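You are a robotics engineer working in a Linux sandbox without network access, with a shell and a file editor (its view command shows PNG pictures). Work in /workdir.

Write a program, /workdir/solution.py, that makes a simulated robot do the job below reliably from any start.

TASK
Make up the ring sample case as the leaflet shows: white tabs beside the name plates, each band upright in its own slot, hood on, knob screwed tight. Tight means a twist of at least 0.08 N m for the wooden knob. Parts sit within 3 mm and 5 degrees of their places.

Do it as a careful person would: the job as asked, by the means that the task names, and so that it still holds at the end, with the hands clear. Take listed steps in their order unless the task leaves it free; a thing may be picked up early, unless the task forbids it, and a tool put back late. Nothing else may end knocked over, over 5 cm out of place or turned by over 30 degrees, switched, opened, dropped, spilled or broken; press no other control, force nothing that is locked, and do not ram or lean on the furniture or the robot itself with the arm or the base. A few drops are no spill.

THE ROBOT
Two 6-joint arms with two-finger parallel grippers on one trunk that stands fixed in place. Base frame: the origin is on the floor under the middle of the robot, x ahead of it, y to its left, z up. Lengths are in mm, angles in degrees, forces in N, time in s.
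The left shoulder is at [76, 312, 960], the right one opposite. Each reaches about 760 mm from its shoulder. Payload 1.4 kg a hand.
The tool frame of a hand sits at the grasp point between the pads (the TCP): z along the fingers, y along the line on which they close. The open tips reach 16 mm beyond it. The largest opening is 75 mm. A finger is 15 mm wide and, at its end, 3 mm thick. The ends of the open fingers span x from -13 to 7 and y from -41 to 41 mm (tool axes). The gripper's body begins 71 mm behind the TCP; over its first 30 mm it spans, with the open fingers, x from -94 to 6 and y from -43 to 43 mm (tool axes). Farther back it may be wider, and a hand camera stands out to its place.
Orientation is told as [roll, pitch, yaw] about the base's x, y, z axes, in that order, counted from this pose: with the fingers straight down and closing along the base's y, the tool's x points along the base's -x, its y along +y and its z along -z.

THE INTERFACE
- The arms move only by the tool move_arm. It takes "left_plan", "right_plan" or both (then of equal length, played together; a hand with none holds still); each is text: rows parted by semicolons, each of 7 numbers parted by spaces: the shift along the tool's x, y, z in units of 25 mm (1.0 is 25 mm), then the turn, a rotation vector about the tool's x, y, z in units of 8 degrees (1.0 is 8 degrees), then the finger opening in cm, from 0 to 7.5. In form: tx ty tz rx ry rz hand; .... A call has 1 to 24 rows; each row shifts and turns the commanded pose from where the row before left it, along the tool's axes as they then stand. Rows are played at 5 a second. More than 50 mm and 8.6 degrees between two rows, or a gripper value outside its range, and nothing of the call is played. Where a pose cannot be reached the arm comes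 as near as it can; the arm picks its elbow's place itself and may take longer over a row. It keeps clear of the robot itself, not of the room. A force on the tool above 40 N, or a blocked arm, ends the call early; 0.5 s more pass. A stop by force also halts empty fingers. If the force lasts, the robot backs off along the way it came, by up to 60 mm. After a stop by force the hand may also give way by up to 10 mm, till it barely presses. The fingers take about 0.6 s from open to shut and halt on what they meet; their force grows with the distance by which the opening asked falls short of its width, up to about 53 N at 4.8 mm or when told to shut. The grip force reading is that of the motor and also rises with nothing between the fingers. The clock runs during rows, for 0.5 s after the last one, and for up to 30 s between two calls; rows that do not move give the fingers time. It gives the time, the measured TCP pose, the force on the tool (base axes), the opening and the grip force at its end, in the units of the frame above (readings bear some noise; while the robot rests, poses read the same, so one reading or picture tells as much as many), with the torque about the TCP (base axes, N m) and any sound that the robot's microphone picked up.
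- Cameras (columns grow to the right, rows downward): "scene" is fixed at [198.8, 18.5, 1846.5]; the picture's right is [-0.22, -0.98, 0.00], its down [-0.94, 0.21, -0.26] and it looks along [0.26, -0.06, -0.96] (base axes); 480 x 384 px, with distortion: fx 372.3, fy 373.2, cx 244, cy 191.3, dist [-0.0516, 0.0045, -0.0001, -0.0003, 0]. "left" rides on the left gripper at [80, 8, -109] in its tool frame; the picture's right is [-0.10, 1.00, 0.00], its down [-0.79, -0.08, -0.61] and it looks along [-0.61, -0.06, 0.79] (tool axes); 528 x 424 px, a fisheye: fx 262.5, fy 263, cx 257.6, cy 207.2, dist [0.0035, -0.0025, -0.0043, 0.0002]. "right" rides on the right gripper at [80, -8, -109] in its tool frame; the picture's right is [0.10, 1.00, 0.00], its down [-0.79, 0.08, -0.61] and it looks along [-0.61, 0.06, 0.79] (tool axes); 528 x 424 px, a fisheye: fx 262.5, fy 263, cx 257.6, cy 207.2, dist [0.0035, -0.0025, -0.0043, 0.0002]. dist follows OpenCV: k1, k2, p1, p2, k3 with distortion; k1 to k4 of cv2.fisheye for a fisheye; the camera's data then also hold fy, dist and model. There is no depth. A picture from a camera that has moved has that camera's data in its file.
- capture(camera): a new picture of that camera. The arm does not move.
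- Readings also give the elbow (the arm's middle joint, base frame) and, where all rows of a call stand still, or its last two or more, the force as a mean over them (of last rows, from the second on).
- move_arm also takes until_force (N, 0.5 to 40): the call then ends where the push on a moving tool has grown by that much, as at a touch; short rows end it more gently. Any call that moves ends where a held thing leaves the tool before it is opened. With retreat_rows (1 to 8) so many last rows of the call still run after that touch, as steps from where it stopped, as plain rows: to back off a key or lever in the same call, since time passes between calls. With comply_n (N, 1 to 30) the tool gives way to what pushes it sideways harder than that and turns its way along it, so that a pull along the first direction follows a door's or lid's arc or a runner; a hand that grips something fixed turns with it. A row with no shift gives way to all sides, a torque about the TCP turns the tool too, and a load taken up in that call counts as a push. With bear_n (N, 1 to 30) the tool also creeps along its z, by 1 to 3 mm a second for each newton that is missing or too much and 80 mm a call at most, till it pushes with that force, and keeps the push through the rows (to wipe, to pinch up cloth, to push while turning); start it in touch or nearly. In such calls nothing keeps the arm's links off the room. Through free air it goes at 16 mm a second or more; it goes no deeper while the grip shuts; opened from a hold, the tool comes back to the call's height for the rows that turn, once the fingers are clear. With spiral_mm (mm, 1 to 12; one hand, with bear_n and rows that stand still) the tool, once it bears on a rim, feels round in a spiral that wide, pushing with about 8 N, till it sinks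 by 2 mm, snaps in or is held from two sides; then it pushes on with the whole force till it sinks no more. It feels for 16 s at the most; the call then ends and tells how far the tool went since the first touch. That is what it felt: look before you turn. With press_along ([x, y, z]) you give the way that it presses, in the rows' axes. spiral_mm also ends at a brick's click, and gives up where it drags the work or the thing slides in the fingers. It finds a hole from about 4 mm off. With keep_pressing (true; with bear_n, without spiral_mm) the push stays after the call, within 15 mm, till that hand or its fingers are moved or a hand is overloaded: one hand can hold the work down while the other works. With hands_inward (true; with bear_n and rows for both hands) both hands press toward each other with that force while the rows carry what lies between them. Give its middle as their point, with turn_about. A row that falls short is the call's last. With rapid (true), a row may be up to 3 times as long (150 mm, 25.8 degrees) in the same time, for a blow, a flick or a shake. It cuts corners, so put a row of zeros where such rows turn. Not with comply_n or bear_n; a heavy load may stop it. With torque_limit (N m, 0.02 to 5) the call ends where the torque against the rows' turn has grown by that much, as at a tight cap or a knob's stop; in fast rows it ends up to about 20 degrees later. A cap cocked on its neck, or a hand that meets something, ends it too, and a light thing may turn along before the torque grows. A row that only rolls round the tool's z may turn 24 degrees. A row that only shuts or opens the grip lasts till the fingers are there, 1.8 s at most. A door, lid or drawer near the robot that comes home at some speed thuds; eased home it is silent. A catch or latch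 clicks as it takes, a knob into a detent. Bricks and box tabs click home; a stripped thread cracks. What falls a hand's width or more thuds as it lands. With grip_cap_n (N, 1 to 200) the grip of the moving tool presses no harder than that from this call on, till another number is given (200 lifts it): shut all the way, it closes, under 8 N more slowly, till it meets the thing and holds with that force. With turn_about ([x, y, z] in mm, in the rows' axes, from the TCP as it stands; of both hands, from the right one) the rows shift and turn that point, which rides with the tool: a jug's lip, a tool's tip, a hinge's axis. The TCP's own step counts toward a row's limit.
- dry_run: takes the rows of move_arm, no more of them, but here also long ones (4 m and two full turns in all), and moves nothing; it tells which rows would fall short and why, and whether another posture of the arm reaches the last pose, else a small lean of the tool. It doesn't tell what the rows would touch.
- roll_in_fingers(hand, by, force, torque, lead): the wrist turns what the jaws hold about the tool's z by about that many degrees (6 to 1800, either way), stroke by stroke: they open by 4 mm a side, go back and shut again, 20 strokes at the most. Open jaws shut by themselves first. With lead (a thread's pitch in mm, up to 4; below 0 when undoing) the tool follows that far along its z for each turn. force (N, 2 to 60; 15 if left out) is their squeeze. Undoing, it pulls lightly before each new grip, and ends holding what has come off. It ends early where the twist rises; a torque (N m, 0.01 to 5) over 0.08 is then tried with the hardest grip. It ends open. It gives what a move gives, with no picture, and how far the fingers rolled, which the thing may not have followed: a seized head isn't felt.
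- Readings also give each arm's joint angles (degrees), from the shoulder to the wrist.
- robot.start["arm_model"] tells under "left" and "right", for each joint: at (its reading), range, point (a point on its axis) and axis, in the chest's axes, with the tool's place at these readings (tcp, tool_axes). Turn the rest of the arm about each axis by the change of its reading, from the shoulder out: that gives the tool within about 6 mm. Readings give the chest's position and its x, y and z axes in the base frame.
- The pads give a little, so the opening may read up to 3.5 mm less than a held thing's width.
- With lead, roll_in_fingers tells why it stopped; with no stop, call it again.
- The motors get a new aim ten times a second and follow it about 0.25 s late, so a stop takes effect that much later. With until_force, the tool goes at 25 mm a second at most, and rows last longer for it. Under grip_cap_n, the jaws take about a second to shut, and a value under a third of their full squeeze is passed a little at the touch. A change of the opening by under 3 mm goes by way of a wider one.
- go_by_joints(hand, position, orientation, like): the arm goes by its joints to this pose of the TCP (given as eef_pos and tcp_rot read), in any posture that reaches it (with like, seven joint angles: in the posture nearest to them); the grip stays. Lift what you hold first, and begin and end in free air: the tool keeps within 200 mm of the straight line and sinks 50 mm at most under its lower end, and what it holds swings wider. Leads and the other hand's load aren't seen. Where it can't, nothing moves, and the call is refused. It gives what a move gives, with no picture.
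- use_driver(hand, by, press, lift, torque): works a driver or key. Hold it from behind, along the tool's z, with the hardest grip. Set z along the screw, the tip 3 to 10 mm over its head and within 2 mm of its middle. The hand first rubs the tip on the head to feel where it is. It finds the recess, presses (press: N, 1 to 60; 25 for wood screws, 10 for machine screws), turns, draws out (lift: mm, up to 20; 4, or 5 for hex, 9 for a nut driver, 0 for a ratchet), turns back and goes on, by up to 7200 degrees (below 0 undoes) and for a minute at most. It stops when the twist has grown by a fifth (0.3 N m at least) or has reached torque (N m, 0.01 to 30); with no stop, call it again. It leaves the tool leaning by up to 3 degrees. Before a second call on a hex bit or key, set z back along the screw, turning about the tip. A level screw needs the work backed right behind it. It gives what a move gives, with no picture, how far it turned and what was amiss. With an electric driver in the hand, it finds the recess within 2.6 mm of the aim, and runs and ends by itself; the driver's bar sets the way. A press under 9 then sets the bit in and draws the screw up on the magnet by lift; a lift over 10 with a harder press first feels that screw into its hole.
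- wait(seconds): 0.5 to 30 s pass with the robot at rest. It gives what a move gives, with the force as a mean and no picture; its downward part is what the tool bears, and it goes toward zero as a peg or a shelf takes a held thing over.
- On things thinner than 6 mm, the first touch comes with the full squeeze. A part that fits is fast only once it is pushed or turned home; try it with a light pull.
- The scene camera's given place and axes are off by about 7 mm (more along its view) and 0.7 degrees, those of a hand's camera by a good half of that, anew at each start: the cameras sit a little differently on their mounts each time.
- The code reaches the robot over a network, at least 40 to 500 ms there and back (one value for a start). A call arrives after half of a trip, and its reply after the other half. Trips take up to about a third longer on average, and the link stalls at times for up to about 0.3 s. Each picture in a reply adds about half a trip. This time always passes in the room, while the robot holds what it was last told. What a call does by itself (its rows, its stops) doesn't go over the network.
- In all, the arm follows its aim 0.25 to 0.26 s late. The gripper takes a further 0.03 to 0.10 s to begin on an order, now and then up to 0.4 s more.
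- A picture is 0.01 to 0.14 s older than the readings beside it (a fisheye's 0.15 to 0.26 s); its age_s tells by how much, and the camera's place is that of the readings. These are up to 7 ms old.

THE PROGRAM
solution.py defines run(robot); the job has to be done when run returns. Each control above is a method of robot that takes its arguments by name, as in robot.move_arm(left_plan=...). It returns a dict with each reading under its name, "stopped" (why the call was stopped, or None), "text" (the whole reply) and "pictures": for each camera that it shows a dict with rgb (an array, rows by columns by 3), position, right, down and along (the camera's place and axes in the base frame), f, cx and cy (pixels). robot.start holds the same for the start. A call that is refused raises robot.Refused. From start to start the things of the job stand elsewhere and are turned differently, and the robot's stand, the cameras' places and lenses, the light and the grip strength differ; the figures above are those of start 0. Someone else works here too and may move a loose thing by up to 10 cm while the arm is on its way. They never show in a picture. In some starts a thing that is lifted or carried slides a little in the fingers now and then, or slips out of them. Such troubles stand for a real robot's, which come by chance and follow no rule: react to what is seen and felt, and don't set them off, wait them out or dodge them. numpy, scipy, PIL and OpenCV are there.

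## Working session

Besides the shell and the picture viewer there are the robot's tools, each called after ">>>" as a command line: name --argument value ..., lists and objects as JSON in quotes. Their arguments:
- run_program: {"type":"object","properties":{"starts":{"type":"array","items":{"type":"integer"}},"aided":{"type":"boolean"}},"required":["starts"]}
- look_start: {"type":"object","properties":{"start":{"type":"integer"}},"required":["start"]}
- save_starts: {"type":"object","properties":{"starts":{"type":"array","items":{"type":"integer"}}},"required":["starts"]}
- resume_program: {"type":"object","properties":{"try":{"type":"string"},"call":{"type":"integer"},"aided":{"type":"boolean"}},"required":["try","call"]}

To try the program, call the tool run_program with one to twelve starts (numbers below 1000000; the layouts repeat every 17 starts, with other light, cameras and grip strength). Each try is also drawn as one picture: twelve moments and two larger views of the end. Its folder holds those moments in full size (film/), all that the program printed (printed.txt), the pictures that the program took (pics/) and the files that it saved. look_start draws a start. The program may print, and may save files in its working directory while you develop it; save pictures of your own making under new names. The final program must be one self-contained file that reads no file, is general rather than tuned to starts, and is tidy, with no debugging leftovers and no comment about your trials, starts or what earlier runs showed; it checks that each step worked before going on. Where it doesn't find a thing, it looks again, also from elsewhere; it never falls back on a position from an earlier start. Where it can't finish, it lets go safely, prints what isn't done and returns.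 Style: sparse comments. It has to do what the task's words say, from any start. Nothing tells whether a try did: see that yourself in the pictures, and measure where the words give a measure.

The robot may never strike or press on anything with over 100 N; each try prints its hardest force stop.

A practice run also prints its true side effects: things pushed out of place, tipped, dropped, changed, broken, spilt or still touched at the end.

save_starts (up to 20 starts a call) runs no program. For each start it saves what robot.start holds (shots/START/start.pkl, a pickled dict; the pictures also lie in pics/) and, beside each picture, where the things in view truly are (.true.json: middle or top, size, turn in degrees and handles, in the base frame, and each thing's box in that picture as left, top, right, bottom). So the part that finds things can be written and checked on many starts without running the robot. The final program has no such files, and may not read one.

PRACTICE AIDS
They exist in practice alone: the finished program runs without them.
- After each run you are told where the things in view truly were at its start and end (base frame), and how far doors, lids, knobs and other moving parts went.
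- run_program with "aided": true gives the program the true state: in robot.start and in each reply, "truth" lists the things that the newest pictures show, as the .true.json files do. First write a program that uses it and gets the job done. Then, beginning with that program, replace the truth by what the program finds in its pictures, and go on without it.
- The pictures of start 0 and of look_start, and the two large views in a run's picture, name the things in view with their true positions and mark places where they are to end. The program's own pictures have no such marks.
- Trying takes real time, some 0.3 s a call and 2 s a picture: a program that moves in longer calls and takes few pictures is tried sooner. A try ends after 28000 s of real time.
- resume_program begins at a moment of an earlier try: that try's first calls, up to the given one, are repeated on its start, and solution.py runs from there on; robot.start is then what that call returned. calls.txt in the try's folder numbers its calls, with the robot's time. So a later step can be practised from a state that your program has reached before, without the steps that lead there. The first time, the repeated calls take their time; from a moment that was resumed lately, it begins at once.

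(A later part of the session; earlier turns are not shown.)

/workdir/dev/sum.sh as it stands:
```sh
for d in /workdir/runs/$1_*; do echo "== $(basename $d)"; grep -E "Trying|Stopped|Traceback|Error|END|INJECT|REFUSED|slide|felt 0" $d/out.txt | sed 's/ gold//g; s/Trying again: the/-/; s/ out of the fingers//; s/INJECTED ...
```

>>> run_program --starts '[99,100,101,102,103,104,105,106,107,109,111,113]' --aided true

```text
start 99: the program ran to its end; ended at 585 s after 331 calls; force stops 0; side effects: none; picture: runs/030_start99/film.png
truly, at the start (base frame, mm): wooden case base middle [401.0, -3.0, 750.0], turned -180.0 degrees; blue velvet bar middle [258.0, 62.0, 750.0], turned 88.0 degrees; rose gold name plate middle [480.0, -310.0, 760.0], turned -86.0 degrees; narrow rose gold band middle [415.0, 236.0, 756.0], turned -92.0 degrees; wide rose gold band middle [455.0, 176.0, 756.0], turned -92.0 degrees; red velvet bar middle [249.0, 348.0, 750.0], turned -176.0 degrees; yellow gold name plate middle [472.0, -215.0, 760.0], turned -86.0 degrees; medium yellow gold band middle [457.0, 234.0, 756.0], turned -92.0 degrees; wide yellow gold band middle [417.0, 294.0, 756.0], turned -92.0 degrees; green velvet bar middle [317.0, 241.0, 750.0], turned -90.0 degrees; white gold name plate middle [476.0, -262.0, 760.0], turned -86.0 degrees; medium white gold band middle [413.0, 178.0, 756.0], turned -92.0 degrees; wide white gold band middle [499.0, 232.0, 756.0], turned -92.0 degrees; clear hood middle [293.0, -314.0, 768.0], turned -75.0 degrees; wooden knob middle [468.0, -140.0, 752.0], turned -146.0 degrees; black drying rack middle [457.0, 234.0, 747.0], turned -92.0 degrees
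truly, at the end (base frame, mm): wooden case base middle [401.0, -3.0, 750.0], turned -180.0 degrees; blue velvet bar middle [382.0, 44.0, 762.0], turned -180.0 degrees; rose gold name plate middle [466.0, 44.0, 766.0], turned 0.0 degrees; narrow rose gold band middle [415.0, 236.0, 757.0], turned -92.0 degrees; red velvet bar middle [383.0, -4.0, 762.0], turned -180.0 degrees; yellow gold name plate middle [466.0, -2.0, 766.0], turned 0.0 degrees; narrow yellow gold band middle [497.0, 174.0, 757.0], turned -92.0 degrees; medium yellow gold band middle [457.0, 234.0, 757.0], turned -92.0 degrees; green velvet bar middle [382.0, -50.0, 762.0], turned -180.0 degrees; white gold name plate middle [467.0, -50.0, 766.0], turned 0.0 degrees; medium white gold band middle [413.0, 178.0, 757.0], turned -92.0 degrees; wide white gold band middle [499.0, 232.0, 757.0], turned -92.0 degrees; clear hood middle [293.0, -314.0, 768.0], turned -75.0 degrees; wooden knob middle [468.0, -140.0, 752.0], turned -146.0 degrees; black drying rack middle [457.0, 234.0, 747.0], turned -92.0 degrees; leaflet middle [671.0, 26.0, 873.0], turned -86.0 degrees

start 100: the program ran to its end; ended at 200 s after 102 calls; force stops 1, the hardest at 40 N; side effects: none; picture: runs/030_start100/film.png
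truly, at the start (base frame, mm): wooden case base middle [359.0, -68.0, 750.0], turned 146.0 degrees; blue velvet bar middle [523.0, -73.0, 750.0], turned 89.0 degrees; rose gold name plate middle [490.0, -411.0, 760.0], turned -117.0 degrees; narrow rose gold band middle [454.0, 176.0, 756.0], turned -92.0 degrees; medium rose gold band middle [540.0, 230.0, 756.0], turned -92.0 degrees; wide rose gold band middle [493.0, 116.0, 756.0], turned -92.0 degrees; red velvet bar middle [304.0, 259.0, 750.0], turned 167.0 degrees; yellow gold name plate middle [534.0, -326.0, 760.0], turned -117.0 degrees; medium yellow gold band middle [496.0, 174.0, 756.0], turned -92.0 degrees; wide yellow gold band middle [456.0, 234.0, 756.0], turned -92.0 degrees; green velvet bar middle [379.0, 140.0, 750.0], turned -94.0 degrees; white gold name plate middle [512.0, -368.0, 760.0], turned -117.0 degrees; medium white gold band middle [451.0, 118.0, 756.0], turned -92.0 degrees; wide white gold band middle [538.0, 173.0, 756.0], turned -92.0 degrees; clear hood middle [339.0, -305.0, 768.0], turned -90.0 degrees; wooden knob middle [459.0, -261.0, 752.0], turned -80.0 degrees
truly, at the end (base frame, mm): wooden case base middle [359.0, -68.0, 750.0], turned 146.0 degrees; blue velvet bar middle [523.0, -73.0, 750.0], turned 89.0 degrees; rose gold name plate middle [490.0, -411.0, 760.0], turned -117.0 degrees; medium rose gold band middle [540.0, 230.0, 756.0], turned -92.0 degrees; wide rose gold band middle [493.0, 116.0, 756.0], turned -92.0 degrees; red velvet bar middle [304.0, 259.0, 750.0], turned 167.0 degrees; yellow gold name plate middle [534.0, -326.0, 760.0], turned -117.0 degrees; medium yellow gold band middle [496.0, 174.0, 756.0], turned -92.0 degrees; wide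 yellow gold band middle [456.0, 234.0, 756.0], turned -92.0 degrees; green velvet bar middle [379.0, 140.0, 750.0], turned -94.0 degrees; white gold name plate middle [512.0, -368.0, 760.0], turned -117.0 degrees; medium white gold band middle [451.0, 118.0, 756.0], turned -92.0 degrees; wide white gold band middle [538.0, 173.0, 756.0], turned -92.0 degrees; clear hood middle [339.0, -305.0, 768.0], turned -90.0 degrees; wooden knob middle [459.0, -261.0, 752.0], turned -80.0 degrees; pink box middle [308.0, -610.0, 752.0], turned -96.0 degrees

start 101: the program ran to its end; ended at 2525 s after 1230 calls; force stops 0; side effects: none; picture: runs/030_start101/film.png
truly, at the start (base frame, mm): wooden case base middle [451.0, 38.0, 750.0], turned -6.0 degrees; blue velvet bar middle [338.0, 395.0, 750.0], turned 107.0 degrees; rose gold name plate middle [495.0, -318.0, 760.0], turned -84.0 degrees; narrow rose gold band middle [448.0, 248.0, 756.0], turned -88.0 degrees; medium rose gold band middle [530.0, 308.0, 756.0], turned -88.0 degrees; wide rose gold band middle [492.0, 191.0, 756.0], turned -88.0 degrees; red velvet bar middle [239.0, 240.0, 750.0], turned 95.0 degrees; yellow gold name plate middle [485.0, -223.0, 760.0], turned -84.0 degrees; medium yellow gold band middle [490.0, 249.0, 756.0], turned -88.0 degrees; wide yellow gold band middle [446.0, 306.0, 756.0], turned -88.0 degrees; green velvet bar middle [335.0, 211.0, 750.0], turned 150.0 degrees; white gold name plate middle [490.0, -270.0, 760.0], turned -84.0 degrees; medium white gold band middle [450.0, 190.0, 756.0], turned -88.0 degrees; wide white gold band middle [532.0, 250.0, 756.0], turned -88.0 degrees; clear hood middle [342.0, -238.0, 768.0], turned -84.0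 degrees; wooden knob middle [467.0, -138.0, 752.0], turned -104.0 degrees
truly, at the end (base frame, mm): wooden case base middle [451.0, 38.0, 750.0], turned -6.0 degrees; blue velvet bar middle [464.0, -11.0, 762.0], turned -6.0 degrees; rose gold name plate middle [382.0, -2.0, 766.0], turned -5.0 degrees; narrow rose gold band middle [424.0, -8.0, 773.0], turned -96.0 degrees; medium rose gold band middle [464.0, -10.0, 773.0], turned -96.0 degrees; wide rose gold band middle [504.0, -16.0, 773.0], turned -96.0 degrees; red velvet bar middle [470.0, 37.0, 762.0], turned -6.0 degrees; yellow gold name plate middle [386.0, 45.0, 766.0], turned -6.0 degrees; narrow yellow gold band middle [430.0, 40.0, 774.0], turned 84.0 degrees; medium yellow gold band middle [470.0, 37.0, 774.0], turned -97.0 degrees; wide yellow gold band middle [509.0, 32.0, 773.0], turned -96.0 degrees; green velvet bar middle [475.0, 82.0, 762.0], turned -6.0 degrees; white gold name plate middle [391.0, 92.0, 766.0], turned 174.0 degrees; narrow white gold band middle [435.0, 87.0, 774.0], turned -96.0 degrees; medium white gold band middle [474.0, 82.0, 774.0], turned -96.0 degrees; wide white gold band middle [514.0, 79.0, 774.0], turned -96.0 degrees

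start 102: the program ran to its end; ended at 949 s after 372 calls; force stops 0; side effects: none; picture: runs/030_start102/film.png
truly, at the start (base frame, mm): wooden case base middle [467.0, 6.0, 750.0], turned -86.0 degrees; blue velvet bar middle [401.0, 269.0, 750.0], turned -102.0 degrees; rose gold name plate middle [579.0, -316.0, 760.0], turned -91.0 degrees; wide rose gold band middle [539.0, 259.0, 756.0], turned -100.0 degrees; red velvet bar middle [342.0, 375.0, 750.0], turned -89.0 degrees; yellow gold name plate middle [581.0, -220.0, 760.0], turned -91.0 degrees; medium yellow gold band middle [550.0, 316.0, 756.0], turned -100.0 degrees; wide yellow gold band middle [518.0, 380.0, 756.0], turned -100.0 degrees; green velvet bar middle [750.0, 341.0, 750.0], turned 106.0 degrees; white gold name plate middle [580.0, -268.0, 760.0], turned -91.0 degrees; medium white gold band middle [498.0, 266.0, 756.0], turned -100.0 degrees; wide white gold band middle [591.0, 309.0, 756.0], turned -100.0 degrees; clear hood middle [430.0, -240.0, 768.0], turned -104.0 degrees; wooden knob middle [560.0, -156.0, 752.0], turned -70.0 degrees; pink box middle [408.0, -510.0, 752.0], turned -96.0 degrees; teal box middle [498.0, -490.0, 752.0], turned -87.0 degrees
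truly, at the end (base frame, mm): wooden case base middle [467.0, 6.0, 750.0], turned -86.0 degrees; blue velvet bar middle [401.0, 269.0, 750.0], turned -102.0 degrees; rose gold name plate middle [579.0, -316.0, 760.0], turned -91.0 degrees; wide rose gold band middle [539.0, 259.0, 756.0], turned -100.0 degrees; red velvet bar middle [342.0, 375.0, 750.0], turned -89.0 degrees; yellow gold name plate middle [581.0, -220.0, 760.0], turned -91.0 degrees; green velvet bar middle [346.0, 44.0, 750.0], turned -91.0 degrees; white gold name plate middle [580.0, -268.0, 760.0], turned -91.0 degrees; wide white gold band middle [591.0, 309.0, 756.0], turned -100.0 degrees; clear hood middle [430.0, -240.0, 768.0], turned -104.0 degrees; wooden knob middle [560.0, -156.0, 752.0], turned -70.0 degrees; pink box middle [408.0, -510.0, 752.0], turned -96.0 degrees; teal box middle [498.0, -490.0, 752.0], turned -87.0 degrees; mailer left inner wall middle [437.0, -637.0, 741.0], turned to 0.0 degrees (shut 90.0, open 0.0); mailer left front ear middle [364.0, -699.0, 741.0], turned to -0.0 degrees (shut 90.0, open 0.0); mailer left outer wall middle [437.0, -692.0, 741.0], turned to -0.0 degrees (shut 90.0, open 0.0)
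truly, parts that move: mailer left inner wall turns from 90 (shut) to 0 (open) degrees: 0 at the start, 0 to 0 on the way, 0 at the end; mailer left front ear turns from 90 (shut) to 0 (open) degrees: -0 at the start, -0 to -0 on the way, -0 at the end; mailer left outer wall turns from 90 (shut) to 0 (open) degrees: -0 at the start, -0 to -0 on the way, -0 at the end

start 103: the program ran to its end; ended at 2625 s after 1351 calls; force stops 0; side effects: none; picture: runs/030_start103/film.png
truly, at the start (base frame, mm): wooden case base middle [486.0, -14.0, 750.0], turned -80.0 degrees; blue velvet bar middle [372.0, 229.0, 750.0], turned 73.0 degrees; rose gold name plate middle [571.0, -374.0, 760.0], turned -86.0 degrees; narrow rose gold band middle [493.0, 200.0, 756.0], turned -89.0 degrees; medium rose gold band middle [576.0, 259.0, 756.0], turned -89.0 degrees; wide rose gold band middle [536.0, 143.0, 756.0], turned -89.0 degrees; red velvet bar middle [279.0, 161.0, 750.0], turned 90.0 degrees; yellow gold name plate middle [565.0, -278.0, 760.0], turned -86.0 degrees; medium yellow gold band middle [535.0, 201.0, 756.0], turned -89.0 degrees; wide yellow gold band middle [492.0, 258.0, 756.0], turned -89.0 degrees; green velvet bar middle [714.0, 243.0, 750.0], turned 136.0 degrees; white gold name plate middle [568.0, -326.0, 760.0], turned -86.0 degrees; narrow white gold band middle [534.0, 259.0, 756.0], turned -89.0 degrees; medium white gold band middle [494.0, 142.0, 756.0], turned -89.0 degrees; wide white gold band middle [577.0, 201.0, 756.0], turned -89.0 degrees; clear hood middle [388.0, -296.0, 768.0], turned -74.0 degrees
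truly, at the end (base frame, mm): wooden case base middle [489.0, -15.0, 750.0], turned -80.0 degrees; blue velvet bar middle [445.0, -41.0, 762.0], turned -80.0 degrees; rose gold name plate middle [431.0, 42.0, 766.0], turned 99.0 degrees; narrow rose gold band middle [439.0, -1.0, 774.0], turned 9.0 degrees; medium rose gold band middle [445.0, -41.0, 773.0], turned -170.0 degrees; wide rose gold band middle [451.0, -80.0, 774.0], turned 9.0 degrees; red velvet bar middle [493.0, -34.0, 762.0], turned -80.0 degrees; yellow gold name plate middle [477.0, 50.0, 766.0], turned 100.0 degrees; narrow yellow gold band middle [485.0, 6.0, 774.0], turned -170.0 degrees; medium yellow gold band middle [492.0, -34.0, 773.0], turned -170.0 degrees; wide yellow gold band middle [499.0, -73.0, 774.0], turned 9.0 degrees; green velvet bar middle [538.0, -26.0, 762.0], turned -80.0 degrees; white gold name plate middle [524.0, 58.0, 766.0], turned 99.0 degrees; narrow white gold band middle [531.0, 13.0, 774.0], turned 9.0 degrees; medium white gold band middle [538.0, -26.0, 774.0], turned 10.0 degrees; wide white gold band middle [546.0, -65.0, 774.0], turned -170.0 degrees

start 104: the program ran to its end; ended at 1746 s after 813 calls; force stops 0; side effects: none; picture: runs/030_start104/film.png
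truly, at the start (base frame, mm): wooden case base middle [279.0, 8.0, 750.0], turned 178.0 degrees; blue velvet bar middle [244.0, 193.0, 750.0], turned -86.0 degrees; rose gold name plate middle [450.0, -237.0, 760.0], turned -74.0 degrees; narrow rose gold band middle [406.0, 245.0, 756.0], turned -96.0 degrees; medium rose gold band middle [496.0, 294.0, 756.0], turned -96.0 degrees; wide rose gold band middle [442.0, 183.0, 756.0], turned -96.0 degrees; red velvet bar middle [299.0, 351.0, 750.0], turned -77.0 degrees; yellow gold name plate middle [424.0, -145.0, 760.0], turned -74.0 degrees; narrow yellow gold band middle [483.0, 179.0, 756.0], turned -96.0 degrees; medium yellow gold band middle [448.0, 241.0, 756.0], turned -96.0 degrees; wide yellow gold band middle [412.0, 303.0, 756.0], turned -96.0 degrees; green velvet bar middle [323.0, 176.0, 750.0], turned -89.0 degrees; white gold name plate middle [437.0, -191.0, 760.0], turned -74.0 degrees; narrow white gold band middle [454.0, 299.0, 756.0], turned -96.0 degrees; medium white gold band middle [400.0, 188.0, 756.0], turned -96.0 degrees; wide white gold band middle [490.0, 236.0, 756.0], turned -96.0 degrees
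truly, at the end (base frame, mm): wooden case base middle [279.0, 8.0, 750.0], turned 178.0 degrees; blue velvet bar middle [262.0, 56.0, 762.0], turned 178.0 degrees; rose gold name plate middle [346.0, 52.0, 766.0], turned -1.0 degrees; narrow rose gold band middle [302.0, 54.0, 774.0], turned -92.0 degrees; medium rose gold band middle [261.0, 56.0, 773.0], turned -91.0 degrees; wide rose gold band middle [222.0, 58.0, 773.0], turned -92.0 degrees; red velvet bar middle [260.0, 8.0, 762.0], turned 178.0 degrees; yellow gold name plate middle [345.0, 8.0, 766.0], turned -2.0 degrees; narrow yellow gold band middle [299.0, 8.0, 773.0], turned -92.0 degrees; medium yellow gold band middle [259.0, 9.0, 774.0], turned -92.0 degrees; wide yellow gold band middle [219.0, 11.0, 773.0], turned -92.0 degrees; green velvet bar middle [258.0, -38.0, 762.0], turned 178.0 degrees; white gold name plate middle [342.0, -42.0, 766.0], turned -2.0 degrees; narrow white gold band middle [298.0, -38.0, 773.0], turned 88.0 degrees; medium white gold band middle [258.0, -37.0, 773.0], turned -92.0 degrees; wide white gold band middle [218.0, -37.0, 773.0], turned -92.0 degrees

start 105: the program ran to its end; ended at 1805 s after 999 calls; force stops 0; side effects: none; picture: runs/030_start105/film.png
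truly, at the start (base frame, mm): wooden case base middle [498.0, -17.0, 750.0], turned 1.0 degrees; blue velvet bar middle [489.0, 358.0, 750.0], turned 4.0 degrees; rose gold name plate middle [548.0, -378.0, 760.0], turned -95.0 degrees; narrow rose gold band middle [514.0, 205.0, 756.0], turned -94.0 degrees; medium rose gold band middle [602.0, 256.0, 756.0], turned -94.0 degrees; wide rose gold band middle [551.0, 144.0, 756.0], turned -94.0 degrees; red velvet bar middle [366.0, 266.0, 750.0], turned 24.0 degrees; yellow gold name plate middle [557.0, -282.0, 760.0], turned -95.0 degrees; medium yellow gold band middle [556.0, 202.0, 756.0], turned -94.0 degrees; wide yellow gold band middle [518.0, 263.0, 756.0], turned -94.0 degrees; green velvet bar middle [325.0, 147.0, 750.0], turned 37.0 degrees; white gold name plate middle [553.0, -330.0, 760.0], turned -95.0 degrees; medium white gold band middle [509.0, 147.0, 756.0], turned -94.0 degrees; wide white gold band middle [598.0, 199.0, 756.0], turned -94.0 degrees; clear hood middle [387.0, -234.0, 768.0], turned 160.0 degrees; wooden knob middle [568.0, -140.0, 752.0], turned 89.0 degrees
truly, at the end (base frame, mm): wooden case base middle [498.0, -18.0, 750.0], turned 0.0 degrees; blue velvet bar middle [517.0, -65.0, 762.0], turned 0.0 degrees; rose gold name plate middle [433.0, -65.0, 766.0], turned -180.0 degrees; narrow rose gold band middle [477.0, -64.0, 774.0], turned -91.0 degrees; medium rose gold band middle [517.0, -64.0, 774.0], turned 90.0 degrees; wide rose gold band middle [557.0, -65.0, 774.0], turned 90.0 degrees; red velvet bar middle [517.0, -18.0, 762.0], turned 0.0 degrees; yellow gold name plate middle [433.0, -19.0, 766.0], turned 0.0 degrees; narrow yellow gold band middle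 [477.0, -17.0, 774.0], turned 90.0 degrees; medium yellow gold band middle [517.0, -19.0, 774.0], turned 90.0 degrees; wide yellow gold band middle [557.0, -18.0, 774.0], turned -90.0 degrees; green velvet bar middle [518.0, 30.0, 762.0], turned 0.0 degrees; white gold name plate middle [433.0, 29.0, 766.0], turned -180.0 degrees; narrow white gold band middle [478.0, 29.0, 774.0], turned 91.0 degrees; medium white gold band middle [518.0, 30.0, 774.0], turned -90.0 degrees; wide white gold band middle [557.0, 30.0, 774.0], turned 90.0 degrees

start 106: the program ran to its end; ended at 2374 s after 1243 calls; force stops 0; side effects: none; picture: runs/030_start106/film.png
truly, at the start (base frame, mm): wooden case base middle [474.0, 16.0, 750.0], turned 180.0 degrees; blue velvet bar middle [435.0, 196.0, 750.0], turned 100.0 degrees; rose gold name plate middle [565.0, -328.0, 760.0], turned -118.0 degrees; medium rose gold band middle [646.0, 285.0, 756.0], turned -106.0 degrees; wide rose gold band middle [574.0, 184.0, 756.0], turned -106.0 degrees; red velvet bar middle [356.0, 223.0, 750.0], turned 90.0 degrees; yellow gold name plate middle [611.0, -244.0, 760.0], turned -118.0 degrees; medium yellow gold band middle [590.0, 240.0, 756.0], turned -106.0 degrees; wide yellow gold band middle [565.0, 308.0, 756.0], turned -106.0 degrees; green velvet bar middle [397.0, 423.0, 750.0], turned 24.0 degrees; white gold name plate middle [588.0, -286.0, 760.0], turned -118.0 degrees; medium white gold band middle [534.0, 196.0, 756.0], turned -106.0 degrees; wide white gold band middle [630.0, 229.0, 756.0], turned -106.0 degrees; clear hood middle [435.0, -312.0, 768.0], turned 83.0 degrees; wooden knob middle [434.0, -163.0, 752.0], turned 112.0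 degrees; slotted strip middle [588.0, -286.0, 747.0], turned -118.0 degrees
truly, at the end (base frame, mm): wooden case base middle [477.0, 17.0, 750.0], turned 180.0 degrees; blue velvet bar middle [459.0, 65.0, 762.0], turned 180.0 degrees; rose gold name plate middle [542.0, 63.0, 766.0], turned -180.0 degrees; medium rose gold band middle [459.0, 66.0, 773.0], turned 90.0 degrees; wide rose gold band middle [419.0, 66.0, 773.0], turned -90.0 degrees; red velvet bar middle [457.0, 17.0, 762.0], turned 179.0 degrees; yellow gold name plate middle [541.0, 17.0, 766.0], turned 0.0 degrees; narrow yellow gold band middle [497.0, 17.0, 774.0], turned -91.0 degrees; medium yellow gold band middle [457.0, 16.0, 773.0], turned -91.0 degrees; wide yellow gold band middle [417.0, 16.0, 774.0], turned -91.0 degrees; green velvet bar middle [457.0, -30.0, 762.0], turned 180.0 degrees; white gold name plate middle [542.0, -31.0, 766.0], turned 0.0 degrees; narrow white gold band middle [497.0, -30.0, 774.0], turned -91.0 degrees; medium white gold band middle [457.0, -30.0, 774.0], turned -90.0 degrees; wide white gold band middle [417.0, -30.0, 774.0], turned 90.0 degrees; clear hood middle [477.0, 17.0, 780.0], turned -1.0 degrees

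start 107: the program ran to its end; ended at 2508 s after 1070 calls; force stops 0; side effects: none; picture: runs/030_start107/film.png
truly, at the start (base frame, mm): wooden case base middle [351.0, 24.0, 750.0], turned 156.0 degrees; blue velvet bar middle [296.0, 236.0, 750.0], turned -84.0 degrees; rose gold name plate middle [562.0, -208.0, 760.0], turned -86.0 degrees; narrow rose gold band middle [455.0, 241.0, 756.0], turned -87.0 degrees; medium rose gold band middle [536.0, 303.0, 756.0], turned -87.0 degrees; wide rose gold band middle [500.0, 185.0, 756.0], turned -87.0 degrees; red velvet bar middle [544.0, 377.0, 750.0], turned 165.0 degrees; yellow gold name plate middle [555.0, -112.0, 760.0], turned -86.0 degrees; narrow yellow gold band middle [542.0, 188.0, 756.0], turned -87.0 degrees; medium yellow gold band middle [497.0, 243.0, 756.0], turned -87.0 degrees; wide yellow gold band middle [452.0, 299.0, 756.0], turned -87.0 degrees; green velvet bar middle [390.0, 296.0, 750.0], turned -79.0 degrees; white gold name plate middle [559.0, -160.0, 760.0], turned -86.0 degrees; narrow white gold band middle [494.0, 301.0, 756.0], turned -87.0 degrees; medium white gold band middle [458.0, 183.0, 756.0], turned -87.0 degrees; wide white gold band middle [539.0, 245.0, 756.0], turned -87.0 degrees
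truly, at the end (base frame, mm): wooden case base middle [353.0, 25.0, 750.0], turned 156.0 degrees; blue velvet bar middle [355.0, 76.0, 762.0], turned 156.0 degrees; rose gold name plate middle [431.0, 41.0, 766.0], turned -24.0 degrees; narrow rose gold band middle [391.0, 60.0, 773.0], turned -114.0 degrees; medium rose gold band middle [354.0, 76.0, 773.0], turned 66.0 degrees; wide rose gold band middle [318.0, 92.0, 774.0], turned -114.0 degrees; red velvet bar middle [335.0, 34.0, 762.0], turned 155.0 degrees; yellow gold name plate middle [412.0, -2.0, 766.0], turned -24.0 degrees; narrow yellow gold band middle [372.0, 17.0, 774.0], turned 66.0 degrees; medium yellow gold band middle [336.0, 34.0, 773.0], turned -114.0 degrees; wide yellow gold band middle [299.0, 49.0, 774.0], turned -115.0 degrees; green velvet bar middle [316.0, -9.0, 762.0], turned 156.0 degrees; white gold name plate middle [392.0, -45.0, 766.0], turned -24.0 degrees; narrow white gold band middle [352.0, -25.0, 773.0], turned -114.0 degrees; medium white gold band middle [316.0, -9.0, 774.0], turned -115.0 degrees; wide white gold band middle [279.0, 7.0, 774.0], turned -114.0 degrees

start 109: the program ran to its end; ended at 2474 s after 1150 calls; force stops 0; side effects: none; picture: runs/030_start109/film.png
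truly, at the start (base frame, mm): wooden case base middle [306.0, 49.0, 750.0], turned -102.0 degrees; blue velvet bar middle [275.0, 284.0, 750.0], turned -106.0 degrees; rose gold name plate middle [501.0, -269.0, 760.0], turned -74.0 degrees; narrow rose gold band middle [381.0, 268.0, 756.0], turned -80.0 degrees; medium rose gold band middle [454.0, 340.0, 756.0], turned -80.0 degrees; wide rose gold band middle [432.0, 219.0, 756.0], turned -80.0 degrees; red velvet bar middle [198.0, 277.0, 750.0], turned 83.0 degrees; yellow gold name plate middle [473.0, -177.0, 760.0], turned -74.0 degrees; medium yellow gold band middle [422.0, 276.0, 756.0], turned -80.0 degrees; wide yellow gold band middle [371.0, 326.0, 756.0], turned -80.0 degrees; green velvet bar middle [248.0, 389.0, 750.0], turned 3.0 degrees; white gold name plate middle [487.0, -223.0, 760.0], turned -74.0 degrees; narrow white gold band middle [412.0, 333.0, 756.0], turned -80.0 degrees; medium white gold band middle [391.0, 211.0, 756.0], turned -80.0 degrees; wide white gold band middle [464.0, 283.0, 756.0], turned -80.0 degrees; clear hood middle [278.0, -222.0, 768.0], turned -75.0 degrees
truly, at the end (base frame, mm): wooden case base middle [306.0, 49.0, 750.0], turned -102.0 degrees; blue velvet bar middle [256.0, 40.0, 762.0], turned -102.0 degrees; rose gold name plate middle [273.0, 121.0, 767.0], turned 77.0 degrees; narrow rose gold band middle [263.0, 79.0, 774.0], turned -12.0 degrees; medium rose gold band middle [255.0, 40.0, 773.0], turned 168.0 degrees; wide rose gold band middle [249.0, 0.0, 774.0], turned -12.0 degrees; red velvet bar middle [301.0, 31.0, 762.0], turned -102.0 degrees; yellow gold name plate middle [319.0, 112.0, 766.0], turned 78.0 degrees; medium yellow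 gold band middle [300.0, 31.0, 774.0], turned -12.0 degrees; wide yellow gold band middle [292.0, -8.0, 774.0], turned -12.0 degrees; green velvet bar middle [348.0, 21.0, 762.0], turned -102.0 degrees; white gold name plate middle [365.0, 103.0, 766.0], turned 78.0 degrees; narrow white gold band middle [356.0, 61.0, 774.0], turned -12.0 degrees; medium white gold band middle [347.0, 21.0, 773.0], turned 168.0 degrees; wide white gold band middle [340.0, -19.0, 774.0], turned -12.0 degrees; clear hood middle [306.0, 49.0, 780.0], turned -103.0 degrees
truly, parts that move: mailer left inner wall turns from 90 (shut) to 0 (open) degrees: 0 at the start, 0 to 0 on the way, 0 at the end; mailer left wall top turns from 90 (shut) to 0 (open) degrees: 0 at the start, 0 to 0 on the way, 0 at the end; mailer left lid wing turns from 90 (shut) to 0 (open) degrees: 0 at the start, 0 to 0 on the way, 0 at the end

start 111: the program ran to its end; ended at 2099 s after 1092 calls; force stops 0; side effects: none; picture: runs/030_start111/film.png
truly, at the start (base frame, mm): wooden case base middle [393.0, -49.0, 750.0], turned -167.0 degrees; blue velvet bar middle [412.0, 232.0, 750.0], turned 46.0 degrees; rose gold name plate middle [553.0, -383.0, 760.0], turned -79.0 degrees; narrow rose gold band middle [510.0, 165.0, 756.0], turned -82.0 degrees; medium rose gold band middle [584.0, 235.0, 756.0], turned -82.0 degrees; wide rose gold band middle [560.0, 114.0, 756.0], turned -82.0 degrees; red velvet bar middle [366.0, 99.0, 750.0], turned -4.0 degrees; yellow gold name plate middle [535.0, -288.0, 760.0], turned -79.0 degrees; medium yellow gold band middle [551.0, 171.0, 756.0], turned -82.0 degrees; wide yellow gold band middle [501.0, 223.0, 756.0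], turned -82.0 degrees; green velvet bar middle [443.0, 425.0, 750.0], turned -56.0 degrees; white gold name plate middle [544.0, -336.0, 760.0], turned -79.0 degrees; narrow white gold band middle [543.0, 229.0, 756.0], turned -82.0 degrees; medium white gold band middle [518.0, 108.0, 756.0], turned -82.0 degrees; wide white gold band middle [593.0, 178.0, 756.0], turned -82.0 degrees; clear hood middle [397.0, -296.0, 768.0], turned -85.0 degrees
truly, at the end (base frame, mm): wooden case base middle [394.0, -48.0, 750.0], turned -168.0 degrees; blue velvet bar middle [364.0, -6.0, 762.0], turned -168.0 degrees; rose gold name plate middle [447.0, 11.0, 766.0], turned 13.0 degrees; narrow rose gold band middle [403.0, 4.0, 773.0], turned -77.0 degrees; medium rose gold band middle [364.0, -7.0, 774.0], turned 103.0 degrees; wide rose gold band middle [325.0, -15.0, 774.0], turned -78.0 degrees; red velvet bar middle [375.0, -52.0, 762.0], turned -167.0 degrees; yellow gold name plate middle [457.0, -35.0, 766.0], turned -167.0 degrees; narrow yellow gold band middle [414.0, -43.0, 773.0], turned -77.0 degrees; medium yellow gold band middle [374.0, -51.0, 774.0], turned -77.0 degrees; wide yellow gold band middle [336.0, -61.0, 774.0], turned -78.0 degrees; green velvet bar middle [385.0, -98.0, 762.0], turned -168.0 degrees; white gold name plate middle [468.0, -81.0, 766.0], turned 12.0 degrees; narrow white gold band middle [423.0, -90.0, 774.0], turned -78.0 degrees; medium white gold band middle [384.0, -99.0, 774.0], turned 102.0 degrees; wide white gold band middle [345.0, -108.0, 774.0], turned -78.0 degrees

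start 113: the program ran to its end; ended at 2351 s after 1089 calls; force stops 0; side effects: none; picture: runs/030_start113/film.png
truly, at the start (base frame, mm): wooden case base middle [417.0, 71.0, 750.0], turned -99.0 degrees; blue velvet bar middle [373.0, 305.0, 750.0], turned -90.0 degrees; rose gold name plate middle [542.0, -231.0, 760.0], turned -104.0 degrees; medium rose gold band middle [586.0, 347.0, 756.0], turned -88.0 degrees; wide rose gold band middle [548.0, 230.0, 756.0], turned -88.0 degrees; red velvet bar middle [313.0, 266.0, 750.0], turned -88.0 degrees; yellow gold name plate middle [565.0, -138.0, 760.0], turned -104.0 degrees; medium yellow gold band middle [546.0, 288.0, 756.0], turned -88.0 degrees; wide yellow gold band middle [502.0, 344.0, 756.0], turned -88.0 degrees; green velvet bar middle [429.0, 288.0, 750.0], turned 95.0 degrees; white gold name plate middle [554.0, -184.0, 760.0], turned -104.0 degrees; medium white gold band middle [506.0, 228.0, 756.0], turned -88.0 degrees; wide white gold band middle [588.0, 289.0, 756.0], turned -88.0 degrees; clear hood middle [393.0, -207.0, 768.0], turned -108.0 degrees; wooden knob middle [556.0, 76.0, 752.0], turned 126.0 degrees; slotted strip middle [554.0, -184.0, 747.0], turned -104.0 degrees
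truly, at the end (base frame, mm): wooden case base middle [417.0, 71.0, 750.0], turned -99.0 degrees; blue velvet bar middle [368.0, 59.0, 762.0], turned -99.0 degrees; rose gold name plate middle [380.0, 142.0, 766.0], turned -99.0 degrees; wide rose gold band middle [363.0, 20.0, 774.0], turned 171.0 degrees; red velvet bar middle [414.0, 51.0, 762.0], turned -100.0 degrees; yellow gold name plate middle [427.0, 135.0, 766.0], turned 81.0 degrees; narrow yellow gold band middle [422.0, 91.0, 774.0], turned 171.0 degrees; medium yellow gold band middle [415.0, 51.0, 773.0], turned 170.0 degrees; green velvet bar middle [460.0, 44.0, 762.0], turned -99.0 degrees; white gold name plate middle [476.0, 128.0, 766.0], turned -99.0 degrees; narrow white gold band middle [466.0, 84.0, 773.0], turned -8.0 degrees; medium white gold band middle [461.0, 44.0, 774.0], turned -9.0 degrees; wide white gold band middle [453.0, 5.0, 773.0], turned -9.0 degrees; clear hood middle [417.0, 72.0, 780.0], turned 81.0 degrees; wooden knob middle [606.0, 174.0, 752.0], turned 132.0 degrees; pink box middle [358.0, -460.0, 752.0], turned -96.0 degrees
truly, parts that move: mailer left inner wall turns from 90 (shut) to 0 (open) degrees: 0 at the start, 0 to 0 on the way, 0 at the end; mailer left wall top turns from 90 (shut) to 0 (open) degrees: 0 at the start, 0 to 0 on the way, 0 at the end
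```

```bash
cd /workdir; sh dev/sum.sh 030 1000
```

```text
== 030_start100
Stopped: the knob was not found. Not done: green bar, red bar, blue bar, white plate, yell;END 102 cpu 24;

== 030_start101
DROP red bar;- red bar slipped;DROP blue bar;- blue bar slipped;DROP rose plate;- rose plate slipped;DROP wide yellow band;- wide yellow band slipped;- fingers felt 5.5 mm instead of the wide white band;felt 0.057;felt 0.260;felt 0.250;END 1230 cpu 276;

== 030_start102
slide [ 50.    0.  -88.5] [-56.4 -20.5   0. ];2   slide [ 50.    0.  -88.3] [-56.4 -20.5   0. ];slide [ 50.   -0.  -88.3] [-56.4 -20.5   0. ];slide [ 50.    0.  -88.2] [-56.4 -20.5   0. ];slide [ 50.    0.  -88.3] [-56.4 -20.5   0. ];slide [ 50.   -0.  -88.3] [-56.4 -20.5   0. ];3   slide [ 50.    0.  -88.3] [-56.4 -20.5   0. ];slide [ 50.    0.  -88.4] [-56.4 -20.5   0. ];slide [ 50.    0.  -88.3] [-56.4 -20.5   0. ];DROP green bar;- green bar slipped;Stopped: the green bar could not be put in its place. Not done: green bar, red bar, blue b;END 372 cpu 268;

== 030_start103
DROP yellow plate;- yellow plate slipped;DROP wide yellow band;2 - wide yellow band slipped;DROP medium yellow band;- fingers felt 5.6 mm instead of the wide white band;DROP wide white band;DROP knob;felt 0.090;2    felt 0.325;END 1351 cpu 322;

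== 030_start104
DROP rose plate;- rose plate slipped;DROP narrow yellow band;- narrow yellow band slipped;DROP narrow white band;- narrow white band slipped;DROP hood;- hood slipped;felt 0.330;felt 0.310;END 813 cpu 144;

== 030_start105
DROP green bar;- green bar slipped;DROP blue bar;DROP white plate;- base was not where it had been;- fingers felt 5.8 mm instead of the wide white band;felt 0.268;felt 0.273;END 999 cpu 156;

== 030_start106
DROP white plate;- white plate slipped;DROP yellow plate;DROP narrow rose band;- narrow rose band slipped;- right hand did not get where it was sent;DROP hood;- hood slipped;felt 0.360;felt 0.397;END 1243 cpu 295;

== 030_start107
DROP red bar;- red bar slipped;DROP white plate;- white plate slipped;DROP rose plate;DROP wide rose band;- wide rose band slipped;DROP narrow rose band;- narrow rose band slipped;DROP hood;- hood slipped;felt 0.300;felt 0.282;END 1070 cpu 203;

== 030_start109
DROP red bar;- red bar slipped;DROP rose plate;- rose plate slipped;DROP wide rose band;- wide rose band slipped;DROP medium rose band;- medium rose band slipped;DROP narrow rose band;- narrow rose band slipped;DROP wide white band;- wide white band slipped;DROP medium white band;- medium white band slipped;DROP narrow white band;- narrow white band slipped;felt 0.258;felt 0.275;END 1150 cpu 407;

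== 030_start111
DROP yellow plate;- yellow plate slipped;DROP wide rose band;- wide rose band slipped;DROP medium yellow band;felt 0.365;felt 0.427;END 1092 cpu 225;

== 030_start113
DROP green bar;- green bar slipped;DROP blue bar;- blue bar slipped;DROP yellow plate;- yellow plate slipped;- fingers felt 5.5 mm instead of the wide white band;DROP medium white band;- medium white band slipped;DROP hood;- hood slipped;- fingers felt 20.3 mm instead of the hood;21 - knob was not where it had been;DROP knob;- knob slipped;slide [  20.     0.  -103.2] [-56.4 -20.5   0. ];- knob was not where it had been;slide [-20.    0.   76.8] [-46.  -38.6   0. ];slide [  20.     0.  -103.5] [-56.4 -20.5   0. ];- knob was not where it had been;slide [  20.     0.  -103.4] [-56.4 -20.5   0. ];- knob was not where it had been;slide [  20.     0.  -103.4] [-56.4 -20.5   0. ];- knob was not where it had been;Stopped: the knob could not be put in its place. Not done: knob.;END 1089 cpu 495;

== 030_start99
DROP green bar;- green bar slipped;DROP white plate;- white plate slipped;- wide rose band slipped;Traceback (most recent call last):;AttributeError: 'int' object has no attribute 'argmax';END 331 cpu 84;
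```

```bash
cd /workdir; tail -22 runs/030_start99/out.txt | cut -c1-200; echo; cat runs/030_start100/out.txt | cut -c1-170 | head -90
```

```text
  File "solution.py", line 1429, in look
    if verdict.get(body, 1) < AGREES and self.seek(arm, picture, body, body.middle, 130):
                                         ~~~~~~~~~^^^^^^^^^^^^^^^^^^^^^^^^^^^^^^^^^^^^^^
  File "solution.py", line 2144, in g
    r=f(s,*a,**k)
  File "solution.py", line 1451, in seek
    score, T = self.search(arm, picture, body, [pose([*around[:2], TABLE], rz(facing + turn)) for turn in turns], span)
               ~~~~~~~~~~~^^^^^^^^^^^^^^^^^^^^^^^^^^^^^^^^^^^^^^^^^^^^^^^^^^^^^^^^^^^^^^^^^^^^^^^^^^^^^^^^^^^^^^^^^^^^^
  File "solution.py", line 1435, in search
    return search(picture, arm.camera, others, body.load, stances, span)
  File "solution.py", line 1101, in search
    found = sorted((match(T, i, j) for i, j in tops for T in stances), key=first)[-3:]
            ~~~~~~^^^^^^^^^^^^^^^^^^^^^^^^^^^^^^^^^^^^^^^^^^^^^^^^^^^^^^^^^^^^^^^
  File "solution.py", line 1101, in <genexpr>
    found = sorted((match(T, i, j) for i, j in tops for T in stances), key=first)[-3:]
                    ~~~~~^^^^^^^^^
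  File "solution.py", line 1091, in match
    di, dj = np.array(np.unravel_index(score.argmax(), score.shape)) - play
                                       ^^^^^^^^^^^^
AttributeError: 'int' object has no attribute 'argmax'

END 331 cpu 84

 look 12 r corr [0. 0. 0.] 
   seek base True 0.50 [0.73, 0.51] [350.2 -79.4]
   seek rack False 0.27 [0.53] [515.  178.1]
   seek green bar True 0.52 [0.66, 0.0] [394.7 142.2]
   seek red bar True 0.48 [0.68, 0.0] [323.  260.2]
   seek blue bar False 0.31 [0.0, 0.0] [542.9 -78.8]
   seek hood True 0.31 [0.73] [ 356.  -311.6]
   seek strip True 0.27 [0.63] [ 531.8 -375.4]
 look 15 r corr [ 1.4  0.8 -0.2] base:0.77 hood:0.75 strip:0.72
   seek rack True 0.41 [0.62] [518.3 178.9]
   seek blue bar True 0.31 [0.68, 0.0] [540.8 -76.8]
 look 18 r corr [ 0.5 -0.  -0.4] base:0.78 hood:0.70 strip:0.60
 look 21 r corr [ 0.2 -0.1 -0.6] base:0.83 bbar:0.81 strip:0.63
 look 34 l corr [ 5.6 10.8  0.1] base:0.67 rack:0.41 gbar:0.77 rbar:0.75 bbar:0.89 hood:0.72
 look 37 l corr [-1.1 -0.7  0.4] base:0.68 rack:0.36 gbar:0.77 rbar:0.75
 look 40 l corr [ 0.1  0.3 -0.1] base:0.68 rack:0.45 gbar:0.90 rbar:0.73
 look 43 l corr [ 0.6 -0.1 -0.4] base:0.63 rack:0.62
 look 46 l corr [-0.   0.5  0.1] base:0.67 rack:0.49 gbar:0.78 rbar:0.75 bbar:0.49 hood:0.69
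   # 47 move_arm ['the left forearm leant on something, up to 20 N', 'stops so far: 1, the hardest at 40 N', 'stopped in row 15 (left hand): the force on the tool passed 
   # 48 go_by_joints ['the left forearm leant on something, up to 5 N', 'stops so far: 1, the hardest at 40 N']
   # 49 move_arm ['stops so far: 1, the hardest at 40 N']
   # 50 go_by_joints ['stops so far: 1, the hardest at 40 N']
 look 51 r corr [-0.2 -0.1  0.1] base:0.71 rack:0.49 gbar:0.71 bbar:0.54 hood:0.76
   # 52 move_arm ['stops so far: 1, the hardest at 40 N']
   # 53 go_by_joints ['stops so far: 1, the hardest at 40 N']
 look 54 r corr [ 0.4 -0.5  0.1] base:0.71 hood:0.68 strip:0.71
   # 55 move_arm ['stops so far: 1, the hardest at 40 N']
   # 56 move_arm ['stops so far: 1, the hardest at 40 N']
   # 57 go_by_joints ['stops so far: 1, the hardest at 40 N']
 look 58 l corr [ 0.1  0.4 -0.3] base:0.65 rack:0.45 gbar:0.72 rbar:0.75
   # 59 move_arm ['stops so far: 1, the hardest at 40 N']
   # 60 go_by_joints ['stops so far: 1, the hardest at 40 N']
 look 61 l corr [ 0.1 -0.5  0.7] rack:0.44 gbar:0.88 rbar:0.78
   # 62 move_arm ['the left forearm leant on something, up to 24 N', 'stops so far: 1, the hardest at 40 N']
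   # 63 move_arm ['the left forearm leant on something, up to 25 N', 'stops so far: 1, the hardest at 40 N']
   # 64 go_by_joints ['the left forearm leant on something, up to 25 N', 'stops so far: 1, the hardest at 40 N']
 look 65 r corr [ 2.2 -0.1  0.5] base:0.76 hood:0.59 strip:0.85
   # 66 move_arm ['the left forearm leant on something, up to 25 N', 'stops so far: 1, the hardest at 40 N']
   # 67 go_by_joints ['the left forearm leant on something, up to 25 N', 'stops so far: 1, the hardest at 40 N']
 look 68 r corr [ 0.5 -0.5  0.3] strip:0.60
   # 69 move_arm ['the left forearm leant on something, up to 26 N', 'stops so far: 1, the hardest at 40 N']
   # 70 move_arm ['the left forearm leant on something, up to 24 N', 'stops so far: 1, the hardest at 40 N']
   # 71 go_by_joints ['stops so far: 1, the hardest at 40 N']
 look 72 l corr [-0.2 -0.3 -0.1] rack:0.40
   # 73 move_arm ['stops so far: 1, the hardest at 40 N']
   # 74 go_by_joints ['stops so far: 1, the hardest at 40 N']
 look 75 l corr [ 0.2  0.7 -0.2] base:0.61 rack:0.59
   # 76 move_arm ['the left forearm leant on something, up to 23 N', 'stops so far: 1, the hardest at 40 N']
   # 77 move_arm ['the left forearm leant on something, up to 24 N', 'stops so far: 1, the hardest at 40 N']
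   # 78 go_by_joints ['the left forearm leant on something, up to 24 N', 'stops so far: 1, the hardest at 40 N']
 look 79 r corr [ 0.2 -0.6 -0.2] base:0.67 bbar:0.81 strip:0.60
   # 80 move_arm ['the left forearm leant on something, up to 25 N', 'stops so far: 1, the hardest at 40 N']
   # 81 go_by_joints ['the left forearm leant on something, up to 24 N', 'stops so far: 1, the hardest at 40 N']
 look 82 r corr [ 0.3 -1.4 -0.9] base:0.89 rack:0.72 gbar:0.65 bbar:0.75
   # 83 move_arm ['the left forearm leant on something, up to 25 N', 'stops so far: 1, the hardest at 40 N']
   # 84 move_arm ['the left forearm leant on something, up to 24 N', 'stops so far: 1, the hardest at 40 N']
   # 85 go_by_joints ['stops so far: 1, the hardest at 40 N']
 look 86 l corr [0.1 0.2 1.3] base:0.78 bbar:0.74
   # 87 move_arm ['stops so far: 1, the hardest at 40 N']
   # 88 go_by_joints ['stops so far: 1, the hardest at 40 N']
 look 89 l corr [-0.1  0.1  0.1] base:0.67 rack:0.46 gbar:0.89 rbar:0.71
   # 90 move_arm ['the left forearm leant on something, up to 39 N', 'stops so far: 2, the hardest at 40 N', 'stopped in row 10 (left hand): the arm was blocked (forearm 
   # 91 go_by_joints ['the left forearm leant on something, up to 5 N', 'stops so far: 2, the hardest at 40 N']
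   # 92 move_arm ['stops so far: 2, the hardest at 40 N']
   # 93 go_by_joints ['stops so far: 2, the hardest at 40 N']
 look 94 r corr [-0.1 -1.1 -0.2] base:0.78 hood:0.67 strip:0.58
   # 95 move_arm ['stops so far: 2, the hardest at 40 N']
   # 96 go_by_joints ['stops so far: 2, the hardest at 40 N']
 look 97 r corr [-0.2 -0.1 -0.1] base:0.78 bbar:0.69 hood:0.72 strip:0.72
   # 98 move_arm ['stops so far: 2, the hardest at 40 N']
   # 99 move_arm ['stops so far: 2, the hardest at 40 N']
   # 100 go_by_joints ['stops so far: 2, the hardest at 40 N']
 look 101 l corr [-0.1  0.3 -0.6] base:0.68 rack:0.37 gbar:0.78 rbar:0.76
Stopped: the knob was not found. Not done: green bar, red bar, blue bar, white gold plate, yellow gold plate, rose gold plate, wide rose gold band, medium rose gold band,
   # 102 move_arm ['the left forearm leant on something, up to 28 N', 'stops so far: 2, the hardest at 40 N']
END 102 cpu 24
```

```bash
cd /workdir; cat src/find.py
```

```text
# ---------------------------------------------------------- finding things

def likeness(rgb, standard):
    """How much colours look like the standard ones, from 0 to 1."""
    hue = tint(standard)
    strength = np.linalg.norm(hue, axis=-1)
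    off = tint(rgb) - hue
    along = np.sum(off * hue, -1) / strength
    across = np.sum(off ** 2, -1) - along ** 2
    light = np.log((rgb.sum(-1) + 20) / (standard.sum(-1) + 20)) + 0.25
    distance = (along / (0.01 + 0.3 * strength)) ** 2 + across / (0.009 + 0.11 * strength) ** 2 + (light / 0.65) ** 2
    return 1 / (1 + distance ** 2)


def search(picture, camera, scene, load, stances, span):
    """The best match, as (score, pose), of a body and its load in one of the stances moved level by up to `span` mm."""
    shape = load[0][0].shape
    step = np.clip(shape.radius / 20, 1.5, 4.0)
    half, play = int(shape.radius / step + 7), int(4 + shape.radius / 7)
    count = int(span / step) + half + 2 * play
    x, y = np.meshgrid(*[step * np.arange(-count, count + 1)] * 2, indexing="ij")
    cells = apply(stances[0], shape.middle) + np.stack([x, y, 0 * x], -1)
    rays = apply(inv(camera), cells)
    rays /= np.linalg.norm(rays, axis=2, keepdims=True)
    pixels = picture.project(rays)
    rgb, seen = picture.sample(pixels, cv2.GaussianBlur(picture.rgb, (0, 0), 0.9)), picture.sees(pixels)
    known = cast(scene, rays.reshape(-1, 3), through_glass=False)[1].reshape(x.shape)
    explained = likeness(rgb, PALETTE[known])

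    @cache
    def evidence(paint):
        like = likeness(rgb, PALETTE[paint]) * (known == 0) if paint else explained
        return np.float32((1.7 * like - 0.7) * seen)

    def pattern(T, i, j):
        window = rays[i - half:i + half + 1, j - half:j + half + 1].reshape(-1, 3)
        return cast([(body.shape, inv(camera) @ T @ local) for body, local in load], window, False)[1].reshape(2 * half + 1, -1)

    def match(T, i, j):
        T = shifted(T, (cells[i, j] - apply(T, shape.middle)) * [1, 1, 0])
        paint = pattern(T, i, j)
        away = ndimage.distance_transform_cdt(paint == 0)
        border = ndimage.maximum_filter(paint, 2) != ndimage.minimum_filter(paint, 2)
        paint[(away == 1) | (away > 3) | np.isin(paint % VEILED, SHINY + [PAINT["hollow"]]) | border & (len(load) > 1)] = -1
        score, total, reach = 0, 0, half + play
        for k, cover in zip(*np.unique(paint[paint >= 0], return_counts=True)):
            around = evidence(k)[i - reach:i + reach + 1, j - reach:j + reach + 1]
            score = score + cv2.matchTemplate(around, np.float32(paint == k), cv2.TM_CCORR) * cover ** -0.65
            total += cover ** 0.35
        di, dj = np.array(np.unravel_index(score.argmax(), score.shape)) - play
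        return score.max() / total, shifted(T, [step * di, step * dj, 0]), i + di, j + dj

    cover = np.bincount(pattern(stances[0], count, count).ravel())[1:]
    own = np.max([evidence(k + 1) for k in np.flatnonzero(cover > 0.2 * cover.max())], 0) - 0.5 * ~seen
    size = np.sqrt(np.prod(np.sort(shape.hi - shape.lo)[1:])) / step / 3
    blobs = ndimage.gaussian_filter(own, size) - 0.7 * ndimage.gaussian_filter(own, 2.2 * size)
    blobs[np.hypot(x, y) > span] = -np.inf
    tops = np.argwhere(np.isfinite(blobs) & (blobs == ndimage.maximum_filter(blobs, 8)))
    tops = tops[np.argsort(-blobs[tuple(tops.T)])[:3]]
    found = sorted((match(T, i, j) for i, j in tops for T in stances), key=first)[-3:]
    return max((match(*place) for _, *place in found), key=first)[:2]


def colours_on(picture, scene, shape, T, colour):
    """The picture's colours where a shape, posed in the camera's frame, should show the given one."""
    pixels = picture.project(apply(T, shape.vertices))
    lo, hi = np.clip(pixels.min(0), 0, None), np.clip(pixels.max(0), 0, [picture.width, picture.height])
    grid = np.stack(np.meshgrid(*(np.arange(a, b) for a, b in zip(lo, hi))), -1).reshape(-1, 2)
    grid = grid[picture.sees(grid)]
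    rays = picture.rays(grid)
    distance, paint, _ = cast([(shape, T)], rays)
    k = np.flatnonzero(paint == PAINT[colour])
    return picture.sample(grid[k[cast(scene, rays[k])[0] > distance[k] - 0.5]])
```

```bash
cd /workdir; ls runs/030_start100/pics | head -20; ls runs/030_start100/film; cd dev; cat mm.py; python mm.py a.png 2 0.6 ../runs/030_start100/o0012.jpg ../runs/030_start100/o0015.jpg ../runs/030_start100/o0065.jpg ../runs/030_start100/o0061.jpg
```

```text
000_left.json
000_left.png
000_right.json
000_right.png
000_scene.json
000_scene.png
003_right.json
003_right.png
007_right.json
007_right.png
011_right.json
011_right.png
014_right.json
014_right.png
018_right.json
018_right.png
022_right.json
022_right.png
026_right.json
026_right.png
00_0s.png
01_23s.png
02_34s.png
03_53s.png
04_66s.png
05_83s.png
06_94s.png
07_111s.png
08_125s.png
09_153s.png
10_176s.png
11_200s.png
import sys,cv2,numpy as np,os
# usage: mm.py out cols scale [crop=x0,y0,x1,y1] [rot] files
out=sys.argv[1];cols=int(sys.argv[2]);sc=float(sys.argv[3]);fs=sys.argv[4:]
crop=None;rot=False
while fs[0].startswith('crop=') or fs[0]=='rot':
    if fs[0]=='rot': rot=True
    else: crop=[int(v) for v in fs[0][5:].split(',')]
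    fs=fs[1:]
ims=[]
for f in fs:
    im=cv2.imread(f)
    if crop: im=im[crop[1]:crop[3],crop[0]:crop[2]]
    if rot: im=im[::-1,::-1]
    im=cv2.resize(im,None,fx=sc,fy=sc,interpolation=cv2.INTER_CUBIC if sc>=1 else cv2.INTER_AREA)
    cv2.putText(im,os.path.basename(f)[:-4],(5,15),0,0.5,(0,255,255),1)
    ims.append(im)
H=max(i.shape[0] for i in ims);W=max(i.shape[1] for i in ims)
ims=[np.pad(i,((0,H-i.shape[0]),(0,W-i.shape[1]),(0,0))) for i in ims]
while len(ims)%cols: ims.append(ims[0]*0)
cv2.imwrite(out,np.vstack([np.hstack(ims[i:i+cols]) for i in range(0,len(ims),cols)]))
```

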